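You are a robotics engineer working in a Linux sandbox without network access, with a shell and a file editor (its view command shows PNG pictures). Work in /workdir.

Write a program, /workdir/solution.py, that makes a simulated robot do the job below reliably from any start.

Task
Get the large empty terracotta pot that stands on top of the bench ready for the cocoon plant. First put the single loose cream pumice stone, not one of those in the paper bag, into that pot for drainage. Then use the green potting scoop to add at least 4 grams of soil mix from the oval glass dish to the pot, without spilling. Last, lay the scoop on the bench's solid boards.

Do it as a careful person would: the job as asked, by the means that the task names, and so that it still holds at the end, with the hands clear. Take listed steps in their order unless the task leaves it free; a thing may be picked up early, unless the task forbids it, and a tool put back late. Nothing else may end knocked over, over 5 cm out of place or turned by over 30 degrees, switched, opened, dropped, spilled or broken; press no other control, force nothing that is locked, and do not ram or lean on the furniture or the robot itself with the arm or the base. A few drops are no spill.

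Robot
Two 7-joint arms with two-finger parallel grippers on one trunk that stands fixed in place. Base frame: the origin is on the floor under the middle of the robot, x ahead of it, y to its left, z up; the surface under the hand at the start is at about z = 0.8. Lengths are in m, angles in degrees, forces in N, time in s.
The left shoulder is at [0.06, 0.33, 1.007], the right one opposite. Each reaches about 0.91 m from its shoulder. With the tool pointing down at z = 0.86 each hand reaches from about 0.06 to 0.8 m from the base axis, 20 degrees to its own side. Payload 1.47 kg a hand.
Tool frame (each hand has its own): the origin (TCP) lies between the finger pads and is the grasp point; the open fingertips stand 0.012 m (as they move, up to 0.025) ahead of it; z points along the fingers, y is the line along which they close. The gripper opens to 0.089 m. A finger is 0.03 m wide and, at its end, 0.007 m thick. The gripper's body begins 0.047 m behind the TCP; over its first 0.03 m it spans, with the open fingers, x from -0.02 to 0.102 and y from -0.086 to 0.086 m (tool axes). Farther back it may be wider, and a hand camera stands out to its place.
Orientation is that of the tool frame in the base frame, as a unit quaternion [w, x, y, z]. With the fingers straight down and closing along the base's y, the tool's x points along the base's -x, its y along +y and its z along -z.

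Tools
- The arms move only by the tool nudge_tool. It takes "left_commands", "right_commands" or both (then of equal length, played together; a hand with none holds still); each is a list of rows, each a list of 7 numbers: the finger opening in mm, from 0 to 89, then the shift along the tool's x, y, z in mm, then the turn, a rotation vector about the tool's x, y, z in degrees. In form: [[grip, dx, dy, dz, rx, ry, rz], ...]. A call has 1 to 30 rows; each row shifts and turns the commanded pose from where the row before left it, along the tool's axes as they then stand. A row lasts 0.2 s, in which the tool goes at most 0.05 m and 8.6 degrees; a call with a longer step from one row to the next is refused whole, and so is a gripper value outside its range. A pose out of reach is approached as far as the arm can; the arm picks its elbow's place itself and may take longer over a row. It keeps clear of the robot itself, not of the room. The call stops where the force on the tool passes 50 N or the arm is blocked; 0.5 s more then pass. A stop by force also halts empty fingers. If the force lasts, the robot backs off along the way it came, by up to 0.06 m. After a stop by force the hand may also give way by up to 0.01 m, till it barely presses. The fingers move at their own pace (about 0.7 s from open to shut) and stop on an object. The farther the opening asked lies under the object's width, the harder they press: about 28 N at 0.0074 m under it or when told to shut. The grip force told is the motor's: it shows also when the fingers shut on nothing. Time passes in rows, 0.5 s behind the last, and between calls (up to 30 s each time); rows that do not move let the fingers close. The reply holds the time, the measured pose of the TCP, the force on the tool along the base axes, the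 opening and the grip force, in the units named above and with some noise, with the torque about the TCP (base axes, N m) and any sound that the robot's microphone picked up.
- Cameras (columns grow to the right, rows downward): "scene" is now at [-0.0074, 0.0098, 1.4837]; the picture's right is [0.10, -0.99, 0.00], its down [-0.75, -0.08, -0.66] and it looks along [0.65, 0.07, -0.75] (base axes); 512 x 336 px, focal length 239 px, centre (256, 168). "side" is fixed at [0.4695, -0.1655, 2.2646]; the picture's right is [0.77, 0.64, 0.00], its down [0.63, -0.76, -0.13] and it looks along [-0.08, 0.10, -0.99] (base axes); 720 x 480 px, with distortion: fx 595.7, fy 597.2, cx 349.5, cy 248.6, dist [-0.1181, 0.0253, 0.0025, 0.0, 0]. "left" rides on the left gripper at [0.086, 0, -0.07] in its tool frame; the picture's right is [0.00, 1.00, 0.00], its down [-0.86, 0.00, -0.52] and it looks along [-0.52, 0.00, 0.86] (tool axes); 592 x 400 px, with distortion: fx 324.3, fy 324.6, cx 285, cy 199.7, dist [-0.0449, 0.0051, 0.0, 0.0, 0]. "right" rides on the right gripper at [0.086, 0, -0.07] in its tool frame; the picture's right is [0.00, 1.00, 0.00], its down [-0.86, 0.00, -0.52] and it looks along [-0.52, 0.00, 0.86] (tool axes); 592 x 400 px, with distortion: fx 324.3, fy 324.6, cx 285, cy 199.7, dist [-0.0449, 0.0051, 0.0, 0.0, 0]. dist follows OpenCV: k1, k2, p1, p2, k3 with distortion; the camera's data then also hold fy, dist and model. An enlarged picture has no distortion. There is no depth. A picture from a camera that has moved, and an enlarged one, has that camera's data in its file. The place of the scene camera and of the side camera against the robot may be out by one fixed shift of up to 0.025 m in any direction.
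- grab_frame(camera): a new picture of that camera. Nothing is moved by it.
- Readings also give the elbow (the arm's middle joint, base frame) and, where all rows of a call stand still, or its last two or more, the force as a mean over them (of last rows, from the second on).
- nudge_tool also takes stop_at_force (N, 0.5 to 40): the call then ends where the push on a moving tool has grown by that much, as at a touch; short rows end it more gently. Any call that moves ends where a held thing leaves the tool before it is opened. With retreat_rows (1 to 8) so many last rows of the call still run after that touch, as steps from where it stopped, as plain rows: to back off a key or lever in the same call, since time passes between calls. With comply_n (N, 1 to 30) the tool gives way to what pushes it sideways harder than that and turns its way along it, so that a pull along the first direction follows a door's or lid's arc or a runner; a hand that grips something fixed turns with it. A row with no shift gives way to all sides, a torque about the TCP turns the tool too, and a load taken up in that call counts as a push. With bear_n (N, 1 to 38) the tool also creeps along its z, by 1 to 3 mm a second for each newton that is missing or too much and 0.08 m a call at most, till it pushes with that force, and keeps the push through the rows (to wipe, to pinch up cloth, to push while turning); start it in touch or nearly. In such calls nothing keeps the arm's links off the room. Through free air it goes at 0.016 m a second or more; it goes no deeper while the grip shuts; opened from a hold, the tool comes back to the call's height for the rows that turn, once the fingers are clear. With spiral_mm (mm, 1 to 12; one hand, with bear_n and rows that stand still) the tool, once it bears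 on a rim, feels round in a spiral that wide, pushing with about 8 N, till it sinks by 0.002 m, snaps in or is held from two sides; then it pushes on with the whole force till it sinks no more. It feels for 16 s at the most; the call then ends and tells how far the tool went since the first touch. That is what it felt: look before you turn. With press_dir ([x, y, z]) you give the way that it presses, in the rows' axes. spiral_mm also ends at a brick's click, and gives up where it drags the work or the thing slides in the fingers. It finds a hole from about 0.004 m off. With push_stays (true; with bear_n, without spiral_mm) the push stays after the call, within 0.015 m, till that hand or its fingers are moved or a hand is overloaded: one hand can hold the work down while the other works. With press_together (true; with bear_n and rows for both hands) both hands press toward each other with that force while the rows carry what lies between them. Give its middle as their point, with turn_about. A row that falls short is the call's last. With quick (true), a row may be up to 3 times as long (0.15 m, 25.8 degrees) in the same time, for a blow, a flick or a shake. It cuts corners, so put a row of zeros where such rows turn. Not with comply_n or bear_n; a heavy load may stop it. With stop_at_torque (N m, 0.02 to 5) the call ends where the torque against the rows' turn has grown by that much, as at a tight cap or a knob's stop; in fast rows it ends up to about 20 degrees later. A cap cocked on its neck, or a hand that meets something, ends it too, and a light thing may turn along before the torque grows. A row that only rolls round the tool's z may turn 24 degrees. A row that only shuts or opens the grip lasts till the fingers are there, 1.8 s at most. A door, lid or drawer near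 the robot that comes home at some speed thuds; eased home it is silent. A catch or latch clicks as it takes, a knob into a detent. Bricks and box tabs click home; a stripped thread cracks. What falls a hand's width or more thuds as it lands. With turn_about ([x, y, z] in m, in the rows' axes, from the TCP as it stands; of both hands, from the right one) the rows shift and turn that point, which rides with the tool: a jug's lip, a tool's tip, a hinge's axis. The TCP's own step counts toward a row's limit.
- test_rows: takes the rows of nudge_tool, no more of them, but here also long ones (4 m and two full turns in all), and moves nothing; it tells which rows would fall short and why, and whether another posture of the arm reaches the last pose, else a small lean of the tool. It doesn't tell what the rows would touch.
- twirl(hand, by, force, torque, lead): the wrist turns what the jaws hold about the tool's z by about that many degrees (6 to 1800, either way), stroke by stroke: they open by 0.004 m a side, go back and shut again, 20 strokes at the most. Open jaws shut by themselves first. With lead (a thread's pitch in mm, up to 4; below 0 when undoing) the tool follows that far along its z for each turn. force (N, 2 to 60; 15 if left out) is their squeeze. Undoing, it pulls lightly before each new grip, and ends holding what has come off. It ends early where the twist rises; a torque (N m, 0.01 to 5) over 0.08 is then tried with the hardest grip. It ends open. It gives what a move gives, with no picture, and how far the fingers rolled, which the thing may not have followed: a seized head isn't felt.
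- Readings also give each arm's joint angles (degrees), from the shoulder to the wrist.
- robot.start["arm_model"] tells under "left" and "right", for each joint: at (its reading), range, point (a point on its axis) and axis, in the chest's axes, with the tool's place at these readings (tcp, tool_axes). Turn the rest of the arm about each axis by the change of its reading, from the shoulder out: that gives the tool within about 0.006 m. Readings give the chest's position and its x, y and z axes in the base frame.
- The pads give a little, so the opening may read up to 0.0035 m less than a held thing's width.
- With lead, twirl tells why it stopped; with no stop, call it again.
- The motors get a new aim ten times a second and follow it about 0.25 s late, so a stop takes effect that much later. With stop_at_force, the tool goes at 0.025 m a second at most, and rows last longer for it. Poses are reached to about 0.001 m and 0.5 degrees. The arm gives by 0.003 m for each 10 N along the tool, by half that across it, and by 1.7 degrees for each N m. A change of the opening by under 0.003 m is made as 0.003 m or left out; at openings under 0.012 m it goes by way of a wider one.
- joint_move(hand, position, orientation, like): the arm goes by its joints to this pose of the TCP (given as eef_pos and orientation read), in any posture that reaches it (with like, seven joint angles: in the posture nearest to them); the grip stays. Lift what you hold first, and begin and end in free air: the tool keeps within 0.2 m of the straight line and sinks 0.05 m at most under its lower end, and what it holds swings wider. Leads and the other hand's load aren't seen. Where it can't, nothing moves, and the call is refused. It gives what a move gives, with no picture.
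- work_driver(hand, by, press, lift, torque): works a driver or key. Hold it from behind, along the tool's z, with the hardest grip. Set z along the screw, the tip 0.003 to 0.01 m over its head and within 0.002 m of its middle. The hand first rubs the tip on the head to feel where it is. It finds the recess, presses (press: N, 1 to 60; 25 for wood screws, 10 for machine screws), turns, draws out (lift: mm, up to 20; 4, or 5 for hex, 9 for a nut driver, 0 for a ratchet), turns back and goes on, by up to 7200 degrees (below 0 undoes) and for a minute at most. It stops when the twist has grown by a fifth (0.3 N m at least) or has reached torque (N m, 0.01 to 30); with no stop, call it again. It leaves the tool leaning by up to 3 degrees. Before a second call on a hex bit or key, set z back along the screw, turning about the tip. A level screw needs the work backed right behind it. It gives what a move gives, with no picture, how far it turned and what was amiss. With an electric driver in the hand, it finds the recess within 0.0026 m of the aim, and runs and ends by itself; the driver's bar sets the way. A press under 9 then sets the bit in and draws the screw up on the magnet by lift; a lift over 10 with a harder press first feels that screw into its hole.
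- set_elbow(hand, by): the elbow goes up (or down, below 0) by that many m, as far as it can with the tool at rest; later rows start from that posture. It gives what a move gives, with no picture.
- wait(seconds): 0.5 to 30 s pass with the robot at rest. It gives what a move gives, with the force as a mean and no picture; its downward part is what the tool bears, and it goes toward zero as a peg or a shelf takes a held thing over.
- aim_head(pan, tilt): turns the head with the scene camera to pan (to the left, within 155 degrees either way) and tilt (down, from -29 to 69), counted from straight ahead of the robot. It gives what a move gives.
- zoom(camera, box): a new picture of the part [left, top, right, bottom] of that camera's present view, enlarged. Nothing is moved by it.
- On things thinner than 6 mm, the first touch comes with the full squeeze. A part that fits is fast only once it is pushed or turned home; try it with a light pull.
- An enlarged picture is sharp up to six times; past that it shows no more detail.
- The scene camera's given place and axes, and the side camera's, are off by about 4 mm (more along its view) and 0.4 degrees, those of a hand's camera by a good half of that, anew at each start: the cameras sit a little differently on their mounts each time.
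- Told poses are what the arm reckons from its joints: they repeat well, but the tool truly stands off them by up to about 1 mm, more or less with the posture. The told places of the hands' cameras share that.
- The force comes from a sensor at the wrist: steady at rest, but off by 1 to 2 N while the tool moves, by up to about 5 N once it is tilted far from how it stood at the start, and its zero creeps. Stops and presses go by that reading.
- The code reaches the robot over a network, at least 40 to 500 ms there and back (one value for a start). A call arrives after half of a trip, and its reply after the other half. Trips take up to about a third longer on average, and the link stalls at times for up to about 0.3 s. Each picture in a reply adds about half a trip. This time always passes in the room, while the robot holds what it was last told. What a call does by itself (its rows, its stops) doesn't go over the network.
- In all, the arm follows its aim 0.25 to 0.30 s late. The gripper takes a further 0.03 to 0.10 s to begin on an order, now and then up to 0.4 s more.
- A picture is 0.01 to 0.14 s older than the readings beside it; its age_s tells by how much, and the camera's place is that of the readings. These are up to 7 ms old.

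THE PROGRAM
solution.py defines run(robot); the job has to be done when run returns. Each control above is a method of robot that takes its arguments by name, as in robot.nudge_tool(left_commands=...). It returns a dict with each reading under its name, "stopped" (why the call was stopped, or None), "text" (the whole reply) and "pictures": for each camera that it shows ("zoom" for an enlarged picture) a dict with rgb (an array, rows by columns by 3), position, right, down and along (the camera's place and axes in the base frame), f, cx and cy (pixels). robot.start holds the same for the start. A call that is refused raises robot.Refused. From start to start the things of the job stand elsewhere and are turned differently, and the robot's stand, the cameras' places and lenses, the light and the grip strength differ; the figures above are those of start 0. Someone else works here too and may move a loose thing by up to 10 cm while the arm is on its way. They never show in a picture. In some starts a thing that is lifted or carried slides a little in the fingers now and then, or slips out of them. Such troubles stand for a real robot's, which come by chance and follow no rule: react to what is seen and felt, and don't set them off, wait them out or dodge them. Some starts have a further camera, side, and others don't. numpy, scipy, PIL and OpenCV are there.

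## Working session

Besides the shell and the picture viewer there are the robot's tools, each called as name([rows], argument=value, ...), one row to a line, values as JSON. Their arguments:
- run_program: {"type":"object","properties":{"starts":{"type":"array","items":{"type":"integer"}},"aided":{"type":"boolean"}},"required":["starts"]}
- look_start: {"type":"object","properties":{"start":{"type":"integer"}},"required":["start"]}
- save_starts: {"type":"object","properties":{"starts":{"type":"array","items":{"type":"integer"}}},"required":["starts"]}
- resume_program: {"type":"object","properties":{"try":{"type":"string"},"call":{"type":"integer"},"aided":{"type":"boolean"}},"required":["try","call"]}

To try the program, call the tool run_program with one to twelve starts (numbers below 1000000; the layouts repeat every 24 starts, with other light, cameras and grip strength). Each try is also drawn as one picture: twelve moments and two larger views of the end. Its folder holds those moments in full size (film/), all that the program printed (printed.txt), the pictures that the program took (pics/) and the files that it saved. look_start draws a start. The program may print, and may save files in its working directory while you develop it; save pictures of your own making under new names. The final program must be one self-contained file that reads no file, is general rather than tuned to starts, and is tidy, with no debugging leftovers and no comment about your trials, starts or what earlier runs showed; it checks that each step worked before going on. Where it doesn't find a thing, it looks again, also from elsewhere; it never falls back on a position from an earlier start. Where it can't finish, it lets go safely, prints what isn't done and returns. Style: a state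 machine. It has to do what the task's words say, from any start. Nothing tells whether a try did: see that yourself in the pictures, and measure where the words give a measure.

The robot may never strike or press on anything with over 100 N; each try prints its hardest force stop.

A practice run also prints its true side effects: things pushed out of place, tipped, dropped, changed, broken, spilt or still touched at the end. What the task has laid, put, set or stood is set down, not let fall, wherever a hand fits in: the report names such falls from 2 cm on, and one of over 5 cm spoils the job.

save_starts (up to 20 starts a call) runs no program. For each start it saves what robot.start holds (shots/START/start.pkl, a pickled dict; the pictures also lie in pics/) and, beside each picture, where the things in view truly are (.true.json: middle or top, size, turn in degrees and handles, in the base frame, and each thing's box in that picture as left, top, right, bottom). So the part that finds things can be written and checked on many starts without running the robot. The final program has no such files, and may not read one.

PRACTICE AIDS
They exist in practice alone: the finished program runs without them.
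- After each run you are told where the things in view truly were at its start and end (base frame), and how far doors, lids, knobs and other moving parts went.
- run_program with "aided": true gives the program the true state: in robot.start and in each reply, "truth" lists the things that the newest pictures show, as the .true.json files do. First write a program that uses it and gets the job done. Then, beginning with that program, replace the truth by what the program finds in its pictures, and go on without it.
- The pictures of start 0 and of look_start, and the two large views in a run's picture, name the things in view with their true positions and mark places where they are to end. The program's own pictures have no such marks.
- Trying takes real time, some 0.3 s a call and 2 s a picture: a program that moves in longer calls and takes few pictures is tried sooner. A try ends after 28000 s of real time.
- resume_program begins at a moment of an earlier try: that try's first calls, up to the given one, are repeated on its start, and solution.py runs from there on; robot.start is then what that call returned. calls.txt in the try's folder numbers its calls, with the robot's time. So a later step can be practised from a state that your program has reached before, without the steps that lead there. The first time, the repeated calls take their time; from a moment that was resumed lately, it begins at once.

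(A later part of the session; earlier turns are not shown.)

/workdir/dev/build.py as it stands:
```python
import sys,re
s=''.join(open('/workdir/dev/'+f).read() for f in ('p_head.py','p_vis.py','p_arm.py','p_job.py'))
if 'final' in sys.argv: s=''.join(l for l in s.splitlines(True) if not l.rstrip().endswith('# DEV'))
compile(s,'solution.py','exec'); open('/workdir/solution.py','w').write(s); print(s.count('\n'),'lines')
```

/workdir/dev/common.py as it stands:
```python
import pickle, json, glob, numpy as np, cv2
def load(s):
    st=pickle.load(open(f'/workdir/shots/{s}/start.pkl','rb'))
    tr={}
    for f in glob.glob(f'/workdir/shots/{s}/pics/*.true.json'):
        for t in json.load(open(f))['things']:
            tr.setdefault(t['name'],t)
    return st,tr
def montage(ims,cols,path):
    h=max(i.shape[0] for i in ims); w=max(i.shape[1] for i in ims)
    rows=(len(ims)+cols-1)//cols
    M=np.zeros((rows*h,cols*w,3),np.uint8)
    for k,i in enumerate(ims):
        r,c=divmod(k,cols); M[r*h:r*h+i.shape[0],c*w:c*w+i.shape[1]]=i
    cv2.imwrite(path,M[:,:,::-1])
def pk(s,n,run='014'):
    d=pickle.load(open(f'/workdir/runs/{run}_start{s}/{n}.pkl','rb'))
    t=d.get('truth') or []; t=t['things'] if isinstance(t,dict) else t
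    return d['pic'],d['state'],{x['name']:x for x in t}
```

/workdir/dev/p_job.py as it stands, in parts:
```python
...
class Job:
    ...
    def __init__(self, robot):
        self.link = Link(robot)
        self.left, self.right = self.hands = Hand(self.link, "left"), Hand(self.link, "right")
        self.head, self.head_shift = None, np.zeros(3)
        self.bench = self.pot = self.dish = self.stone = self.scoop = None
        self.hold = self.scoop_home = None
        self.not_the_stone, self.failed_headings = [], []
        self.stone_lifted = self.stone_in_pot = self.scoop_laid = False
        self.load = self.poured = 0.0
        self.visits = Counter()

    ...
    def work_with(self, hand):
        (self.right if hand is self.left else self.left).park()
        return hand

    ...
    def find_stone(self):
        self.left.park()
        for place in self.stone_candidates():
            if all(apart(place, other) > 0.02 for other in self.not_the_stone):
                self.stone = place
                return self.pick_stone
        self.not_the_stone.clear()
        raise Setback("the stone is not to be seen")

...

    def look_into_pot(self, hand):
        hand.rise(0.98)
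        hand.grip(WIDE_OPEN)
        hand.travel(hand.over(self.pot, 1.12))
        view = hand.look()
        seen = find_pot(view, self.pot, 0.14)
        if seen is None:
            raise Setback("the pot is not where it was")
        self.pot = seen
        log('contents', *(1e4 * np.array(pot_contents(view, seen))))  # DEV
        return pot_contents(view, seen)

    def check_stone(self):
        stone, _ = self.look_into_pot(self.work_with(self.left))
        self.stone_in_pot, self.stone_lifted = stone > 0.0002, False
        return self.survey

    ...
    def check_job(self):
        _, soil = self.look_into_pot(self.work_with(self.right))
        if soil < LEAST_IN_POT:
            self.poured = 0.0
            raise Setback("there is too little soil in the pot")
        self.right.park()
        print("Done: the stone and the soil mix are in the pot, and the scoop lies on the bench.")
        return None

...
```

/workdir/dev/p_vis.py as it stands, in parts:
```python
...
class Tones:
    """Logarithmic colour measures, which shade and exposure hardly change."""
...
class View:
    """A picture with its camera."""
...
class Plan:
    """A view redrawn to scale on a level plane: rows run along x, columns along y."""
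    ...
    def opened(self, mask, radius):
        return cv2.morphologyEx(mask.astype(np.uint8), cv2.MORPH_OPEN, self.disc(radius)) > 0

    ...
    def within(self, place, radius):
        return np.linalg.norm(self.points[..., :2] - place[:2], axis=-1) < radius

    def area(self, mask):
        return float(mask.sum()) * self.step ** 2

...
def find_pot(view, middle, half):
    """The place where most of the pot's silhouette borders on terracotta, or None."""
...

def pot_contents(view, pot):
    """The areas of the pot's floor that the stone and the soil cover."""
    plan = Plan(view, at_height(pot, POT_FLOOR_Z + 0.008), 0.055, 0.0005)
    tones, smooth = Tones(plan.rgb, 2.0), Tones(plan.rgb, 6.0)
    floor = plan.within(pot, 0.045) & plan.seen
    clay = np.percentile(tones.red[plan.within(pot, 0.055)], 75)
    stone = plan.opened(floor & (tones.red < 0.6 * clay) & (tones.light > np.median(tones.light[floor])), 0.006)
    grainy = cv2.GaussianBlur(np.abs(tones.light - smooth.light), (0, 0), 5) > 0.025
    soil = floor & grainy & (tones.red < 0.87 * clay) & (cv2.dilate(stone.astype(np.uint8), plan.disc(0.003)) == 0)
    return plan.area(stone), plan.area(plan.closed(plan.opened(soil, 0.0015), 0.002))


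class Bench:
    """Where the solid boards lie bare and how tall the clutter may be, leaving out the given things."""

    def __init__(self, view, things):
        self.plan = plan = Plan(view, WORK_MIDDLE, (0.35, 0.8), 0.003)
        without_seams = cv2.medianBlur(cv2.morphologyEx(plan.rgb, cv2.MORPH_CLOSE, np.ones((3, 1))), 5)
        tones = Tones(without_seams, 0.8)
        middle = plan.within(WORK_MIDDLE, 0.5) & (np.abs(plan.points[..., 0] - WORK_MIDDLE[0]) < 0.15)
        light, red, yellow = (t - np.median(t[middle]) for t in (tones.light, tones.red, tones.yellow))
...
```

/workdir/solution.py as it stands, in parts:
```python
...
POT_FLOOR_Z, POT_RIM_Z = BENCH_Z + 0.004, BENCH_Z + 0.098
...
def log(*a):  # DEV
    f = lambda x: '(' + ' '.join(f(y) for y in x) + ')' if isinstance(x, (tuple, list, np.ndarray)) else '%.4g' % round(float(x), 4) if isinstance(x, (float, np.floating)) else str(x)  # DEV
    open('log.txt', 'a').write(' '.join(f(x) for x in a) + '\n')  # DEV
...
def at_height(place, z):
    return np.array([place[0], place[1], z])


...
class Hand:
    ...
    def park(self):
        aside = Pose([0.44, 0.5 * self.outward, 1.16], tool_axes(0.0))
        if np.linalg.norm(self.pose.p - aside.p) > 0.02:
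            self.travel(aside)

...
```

```bash
cd /workdir/dev; python - <<'EOF'
s=open('p_vis.py').read()
i=s.index('def pot_contents'); j=s.index('class Bench')
s=s[:i]+'''class PotFloor:
    """The floor of the pot, seen from above."""

    def __init__(self, view, pot):
        self.plan = Plan(view, at_height(pot, POT_FLOOR_Z + 0.008), 0.06, 0.0005)
        self.tones = Tones(self.plan.rgb, 2.5)
        self.floor = self.plan.within(pot, 0.045)

    def stone_area(self):
        clay = np.median(self.tones.red[~self.floor])
        pale = (self.tones.red < 0.6 * clay) & (self.tones.light > np.median(self.tones.light[self.floor]))
        return self.plan.area(self.plan.opened(pale & self.floor, 0.006))

    def soil_area(self, before):
        """The area that has become duller and darker, against the pot's wall, since the earlier view."""
        duller = before.tones.red - self.tones.red + 0.3 * (before.tones.light - self.tones.light)
        soil = (duller - np.median(duller[~self.floor]) > 0.13) & self.floor
        return self.plan.area(self.plan.opened(soil, 0.002))


'''+s[j:]
open('p_vis.py','w').write(s)
s=open('p_job.py').read()
s=s.replace('''        log('contents', *(1e4 * np.array(pot_contents(view, seen))))  # DEV
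        return pot_contents(view, seen)
''','''        return PotFloor(view, seen)
''').replace('''    def look_into_pot(self, hand):
''','''    def look_into_pot(self):
        hand = self.work_with(self.left)
''').replace('''        stone, _ = self.look_into_pot(self.work_with(self.left))
        self.stone_in_pot, self.stone_lifted = stone > 0.0002, False
''','''        self.bare_floor = self.look_into_pot()
        log('stone area', 1e4 * self.bare_floor.stone_area())  # DEV
        self.stone_in_pot, self.stone_lifted = self.bare_floor.stone_area() > 2e-4, False
''').replace('''        _, soil = self.look_into_pot(self.work_with(self.right))
''','''        soil = self.look_into_pot().soil_area(self.bare_floor)
        print('soil area %.1f' % (1e4 * soil), 'poured %.1f' % (1e4 * self.poured), dict(self.visits))  # DEV
''').replace("        self.right.park()\n        print","        self.left.park()\n        print").replace("self.hold = self.scoop_home = None","self.hold = self.scoop_home = self.bare_floor = None")
open('p_job.py','w').write(s)
EOF
cat > t12.py <<'EOF'
from common import *
exec(open('/workdir/solution.py').read()); log=lambda *a:0
for s in (96,97,99,100,101,102,103,104,105,106,107):
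  F=[]
  for n in ('pot1','pot2'):
    pic,st,T=pk(s,n); v=View(pic); p=find_pot(v,T['large terracotta pot']['centre'],.1); F.append(PotFloor(v,p))
  print(s,np.round(np.array([F[0].stone_area(),F[1].stone_area(),F[1].soil_area(F[0]),F[0].soil_area(F[1])])*1e4,1),end='; ')
EOF
python build.py; python t12.py
```

```text
1036 lines
96 [ 5.7  5.9 19.4  0.4]; 97 [ 5.5  5.6 17.1  0.3]; 99 [ 6.   6.1 15.7  0.4]; 100 [ 6.1  6.4 15.8  0. ]; 101 [6.5 6.6 1.  0. ]; 102 [ 7.   7.3 21.9  0.4]; 103 [ 5.7  5.9 22.   0.2]; 104 [ 5.5  5.9 32.6  0.5]; 105 [ 6.1  6.5 34.2  0.3]; 106 [ 5.2  5.6 19.8  0.5]; 107 [ 6.   7.4 27.9  0. ]; 
```

run_program(starts=[96], aided=true)

```text
start 96: the program ran to its end; ended at 137 s after 81 calls; force stops 0; side effects: none; picture: runs/015_start96/film.png
truly, at the start (base frame, m): pumice stone middle [0.36, 0.382, 0.811], turned -6.0 degrees; large terracotta pot middle [0.388, -0.229, 0.849], turned -116.0 degrees; green potting scoop middle [0.402, -0.37, 0.804], turned 9.0 degrees; oval glass dish middle [0.39, 0.1, 0.826], turned -90.0 degrees; potting bench top [0.46, 0.05, 0.8], turned -90.0 degrees; cocoon plant leaf middle [0.528, -0.027, 0.805], turned 40.0 degrees; cream glazed pot middle [0.575, -0.335, 0.858], turned -90.0 degrees; cocoon plant leaf middle [0.583, 0.041, 0.805], turned -70.0 degrees; shrivelled leaf middle [0.543, -0.182, 0.803], turned -55.0 degrees; cocoon plant leaf middle [0.572, -0.103, 0.805], turned -140.0 degrees; tool drawer middle [0.416, 0.05, 0.705], slid to 0.0 (shut 0.0, open 0.32); sprung prong of the tweezer spoon middle [0.565, 0.261, 0.805], turned to -0.0 degrees (shut 0.0, open 15.0); pebble cup middle [0.575, -0.495, 0.838], turned -90.0 degrees; tweezer spoon middle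 [0.581, 0.285, 0.805], turned 70.0 degrees
truly, at the end (base frame, m): pumice stone middle [0.391, -0.229, 0.818], turned -72.0 degrees; large terracotta pot middle [0.388, -0.229, 0.849], turned -116.0 degrees; green potting scoop middle [0.414, -0.429, 0.804], turned 90.0 degrees; oval glass dish middle [0.39, 0.1, 0.826], turned -90.0 degrees; potting bench top [0.46, 0.05, 0.8], turned -90.0 degrees; lid middle [0.6, 0.605, 0.894], turned -90.0 degrees; pebble cup middle [0.575, -0.495, 0.838], turned -90.0 degrees; fertiliser jar middle [0.6, 0.605, 0.849], turned -90.0 degrees; cream glazed pot middle [0.575, -0.335, 0.858], turned -90.0 degrees; fertiliser saucer middle [0.625, 0.44, 0.809], turned -90.0 degrees; kitchen scale tare button middle [0.509, 0.74, 0.819], slid to -0.0 (shut 0.0, open 0.002); moisture meter middle [0.675, -0.668, 0.813], turned -90.0 degrees; tweezer spoon middle [0.581, 0.285, 0.805], turned 70.0 degrees; pot saucer middle [0.575, -0.71, 0.81], turned -90.0 degrees; sprung prong of the tweezer spoon middle [0.565, 0.261, 0.805], turned to -0.0 degrees (shut 0.0, open 15.0)
truly, parts that move: tool drawer slides from 0 (shut) to 320 (open) mm: 0 at the start, 0 to 0 on the way, 0 at the end; sprung prong of the tweezer spoon turns from 0 (shut) to 15 (open) degrees: -0 at the start, -0 to -0 on the way, -0 at the end; kitchen scale tare button slides from 0 (shut) to 2 (open) mm: -0 at the start, -0 to -0 on the way, -0 at the end; label drawer slides from 0 (shut) to 320 (open) mm: 0 at the start, 0 to 0 on the way, 0 at the end; cloth drawer slides from 0 (shut) to 320 (open) mm: 0 at the start, 0 to 0 on the way, 0 at the end; meter needle turns from -48 (shut) to 48 (open) degrees: -46 at the start, -46 to -46 on the way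, -46 at the end
[ WARN:0@8.824] global loadsave.cpp:1063 imwrite_ Unsupported depth image for selected encoder is fallbacked to CV_8U.
soil area 32.3 poured 12.4 {'align_head': 1, 'survey': 2, 'find_stone': 1, 'pick_stone': 1, 'place_stone': 1, 'check_stone': 1, 'pick_scoop': 1, 'dig': 1, 'pour': 1, 'lay_scoop': 1, 'check_job': 1}
Done: the stone and the soil mix are in the pot, and the scoop lies on the bench.
```

```bash
cd /workdir/runs/015_start96; grep -v truth log.txt | cut -c1-150 | sed -n '1,200p' | awk 'NR>20' | grep -v "^  joint" | head -90; ls pics | grep png | tr '\n' ' '
```

```text
stones (0.7543 (0.3594 0.3831)) (0 (0.2046 0.3122)) (0 (0.216 0.2345))
  nudge t 21.4 left (0.3602 0.3828 0.8718) w 0.0548 F (0.2 -0.4 0.4) (-7 -25 -3 158 -2 47 -14) None
  nudge t 24.3 left (0.3597 0.383 0.8305) w 0.0548 F (0.1 0 -0.2) (-7 -18 -3 161 -2 38 -14) None
  nudge t 25.6 left (0.3596 0.383 0.8306) w 0.0231 F (-0.1 0.1 -0.1) (-7 -18 -3 161 -2 38 -14) None
  nudge t 26.9 left (0.3592 0.3824 0.8513) w 0.0231 F (-0.2 -0.1 -0.2) (-7 -22 -3 159 -2 43 -14) None
  nudge t 28.4 left (0.3583 0.3841 0.9615) w 0.0231 F (0 -0.1 -0.3) (-7 -33 -3 148 -1 65 -14) None
== place_stone 28.4
  nudge t 33.4 left (0.387 -0.2312 0.9613) w 0.0231 F (0.2 -0.1 0) (42 42 31 63 -21 80 10) None
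pot 0.7778 (0.3901 -0.2279 0.898)
  nudge t 34.6 left (0.3887 -0.2286 0.9341) w 0.0231 F (0.2 0.1 -0.3) (40 42 31 68 -21 76 10) None
  nudge t 38.9 left (0.3913 -0.2274 0.8637) w 0.0231 F (0.1 -0.4 0.3) (38 45 32 75 -24 67 12) None
  nudge t 40 left (0.3909 -0.2274 0.8639) w 0.0299 F (-0.5 -0.4 0.3) (38 45 31 75 -24 66 12) None
  nudge t 41.5 left (0.39 -0.2278 0.9633) w 0.0299 F (0.4 0 -0.2) (40 42 32 63 -21 81 9) None
== check_stone 41.5
  nudge t 42.3 left (0.3901 -0.2274 0.9808) w 0.0299 F (0.1 -0.3 -0.2) (41 42 32 60 -21 84 9) None
  nudge t 43.8 left (0.3901 -0.2275 0.9809) w 0.0889 F (-0.1 -0.3 0) (41 42 32 60 -21 84 9) None
  nudge t 45.2 left (0.3912 -0.2275 1.049) w 0.0889 F (0.6 -0.2 0) (48 47 30 38 -22 99 6) None
  nudge t 48.3 left (0.3644 -0.185 1.022) w 0.0889 F (-0.1 0.1 0.3) (36 7 24 109 -5 41 3) None
pot 1 (0.3891 -0.2271 0.898)
stone area 6.275
== survey 48.3
  nudge t 49.4 left (0.3644 -0.1842 1.049) w 0.0889 F (0.2 0 -0.1) (36 6 24 105 -4 45 3) None
pot 0.7908 (0.387 -0.232 0.898)
dish 0.8351 (0.388 0.102 0.84) 80
scoop 0.9049 (0.41 -0.376 0.8112) 5
== pick_scoop 52
lean 26 (0 0 0 0)
  nudge t 54.4 right (0.4399 -0.5003 1.16) w 0.0889 F (0.1 0.2 -0.1) (3 -10 -24 95 -4 94 -20) None
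  nudge t 57.2 right (0.3964 -0.3769 1.03) w 0.0889 F (0.1 0.3 -0.2) (-3 -49 -7 155 1 49 -15) None
scoop 0.9342 (0.402 -0.372 0.8112) 10
  nudge t 59.4 right (0.387 -0.3759 0.8994) w 0.0343 F (0.1 0.1 -0.1) (-0 -40 -14 172 2 23 -23) None
scoop 0.9122 (0.4026 -0.3711 0.8112) 10
  nudge t 61 right (0.3866 -0.3747 0.8596) w 0.0343 F (0 0.2 -0.1) (4 -32 -18 175 4 11 -26) None
  nudge t 63.6 right (0.3861 -0.375 0.8284) w 0.0343 F (-0.6 -0.1 1.6) (12 -23 -26 176 6 1 -29) stopped in row 10 (right hand): the force on the tool 
  nudge t 64.5 right (0.386 -0.3746 0.8307) w 0.0343 F (0 0.1 -0.1) (11 -24 -25 176 6 1 -29) None
  nudge t 65.8 right (0.386 -0.3746 0.8308) w 0.0099 F (0 0.3 -0.2) (11 -24 -25 176 6 1 -29) None
hold 1 (0.0058 0.0015 0.0198) 23.33 -0.1051 load 0
  nudge t 67.4 right (0.3857 -0.3747 0.8512) w 0.0099 F (-0.1 0.2 -0.2) (5 -30 -19 176 4 8 -27) None
  nudge t 69.4 right (0.3865 -0.374 1.049) w 0.0099 F (0.1 0 -0.4) (-2 -51 -9 152 1 54 -19) None
== dig 69.4
  nudge t 72.5 right (0.4641 -0.0348 1.023) w 0.0099 F (-0.3 0.1 0.1) (24 4 11 103 3 72 -85) None
dish 0.8436 (0.388 0.102 0.84) 80
hold 1 (0.005 0.0001 0.02) 24.92 -0.1357 load 0
  nudge t 74.7 right (0.458 -0.0189 0.9593) w 0.0099 F (-0.2 -0.1 0.2) (29 9 14 108 -13 66 -71) None
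  nudge t 80.7 right (0.4298 0.0302 0.8872) w 0.0099 F (0.1 -0.3 0.1) (30 15 16 112 -9 54 -68) None
  nudge t 83.6 right (0.4316 0.0261 0.9311) w 0.0099 F (0 0.2 -0.3) (16 10 19 115 26 56 -99) None
hold 0.8645 (0.0047 0.0001 0.018) 24.25 -0.5243 load 11.33
  nudge t 90.6 right (0.427 0.0241 0.9282) w 0.0099 F (-0.1 0.1 -0.6) (11 -2 28 134 45 31 -121) None
  nudge t 92 right (0.4311 0.026 0.9288) w 0.0099 F (-0.2 0.2 -0.1) (10 11 26 114 24 56 -98) None
hold 0.9065 (0.006 0.0001 0.0174) 25.21 -0.3486 load 12.24
== pour 92
  nudge t 97.6 right (0.4264 -0.2984 0.953) w 0.0099 F (-0.1 0 -0.4) (-10 -7 3 127 20 77 -135) None
hold 0.9019 (0.0066 -0.0001 0.0169) 27.43 0.1846 load 12.37
pot 0.7333 (0.3901 -0.2311 0.898)
  nudge t 104.3 right (0.3979 -0.244 0.9914) w 0.0099 F (-0.3 -0.1 -0.3) (-15 -34 53 145 -30 63 -73) None
  nudge t 108.7 right (0.3808 -0.2157 0.9908) w 0.0099 F (-0.5 -0.4 -0.5) (-26 -34 78 142 -38 74 -57) None
hold 1 (0.0065 0.0008 0.0197) 26.43 -0.308 load 0
  nudge t 112.7 right (0.427 -0.2965 0.9921) w 0.0099 F (0 -0.1 -0.1) (-4 -14 1 126 14 77 -128) None
== lay_scoop 112.7
  nudge t 115.7 right (0.4125 -0.4474 0.8637) w 0.0099 F (0 0 0.1) (-16 4 -17 132 30 66 -140) None
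hold 1 (0.0056 0.0006 0.0195) 24.62 -0.2494 load 0
  nudge t 117 right (0.4145 -0.4469 0.8455) w 0.0099 F (0 0.1 0) (-15 5 -16 134 30 62 -141) None
  nudge t 118.9 right (0.4143 -0.4471 0.8309) w 0.0099 F (-0.3 -0.5 0.3) (-15 7 -16 134 31 60 -142) stopped in row 6 (right hand): the force on the to
  nudge t 119.9 right (0.4143 -0.4471 0.8308) w 0.0337 F (0 -0.1 0) (-15 7 -16 134 31 60 -142) None
  nudge t 121.4 right (0.4137 -0.447 0.861) w 0.0337 F (0.1 0 -0.1) (-15 3 -16 134 28 64 -139) None
  nudge t 123.1 right (0.4145 -0.4477 1.006) w 0.0884 F (0 0.1 0.3) (-16 -9 -17 121 22 84 -128) None
scoop 0.9156 (0.4167 -0.4324 0.8112) 90
== check_job 123.1
  nudge t 124.6 right (0.4139 -0.4475 1.048) w 0.0884 F (0.2 -0.3 0.2) (-16 -10 -17 115 22 91 -125) None
  nudge t 129.1 left (0.4399 0.5002 1.159) w 0.0889 F (0.4 -0.3 0.2) (3 -10 -24 95 -4 94 -20) None
  nudge t 133.5 left (0.365 -0.1881 1.022) w 0.0889 F (0.3 -0.1 0) (40 8 20 108 -4 41 3) None
pot 1 (0.3894 -0.2267 0.898)
  nudge t 134.6 left (0.3648 -0.188 1.05) w 0.0889 F (0.6 -0.2 -0.3) (40 6 20 104 -3 45 2) None
000_left.png 000_right.png 000_scene.png 000_side.png 005_scene.png 007_right.png 009_scene.png 010_zoom.png 015_left.png 017_left.png 026_left.png 038_left.png 042_scene.png 047_right.png 049_right.png 055_right.png 061_scene.png 062_right.png 067_right.png 071_right.png 074_right.png 078_right.png 082_right.png 089_right.png 096_left.png 
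```

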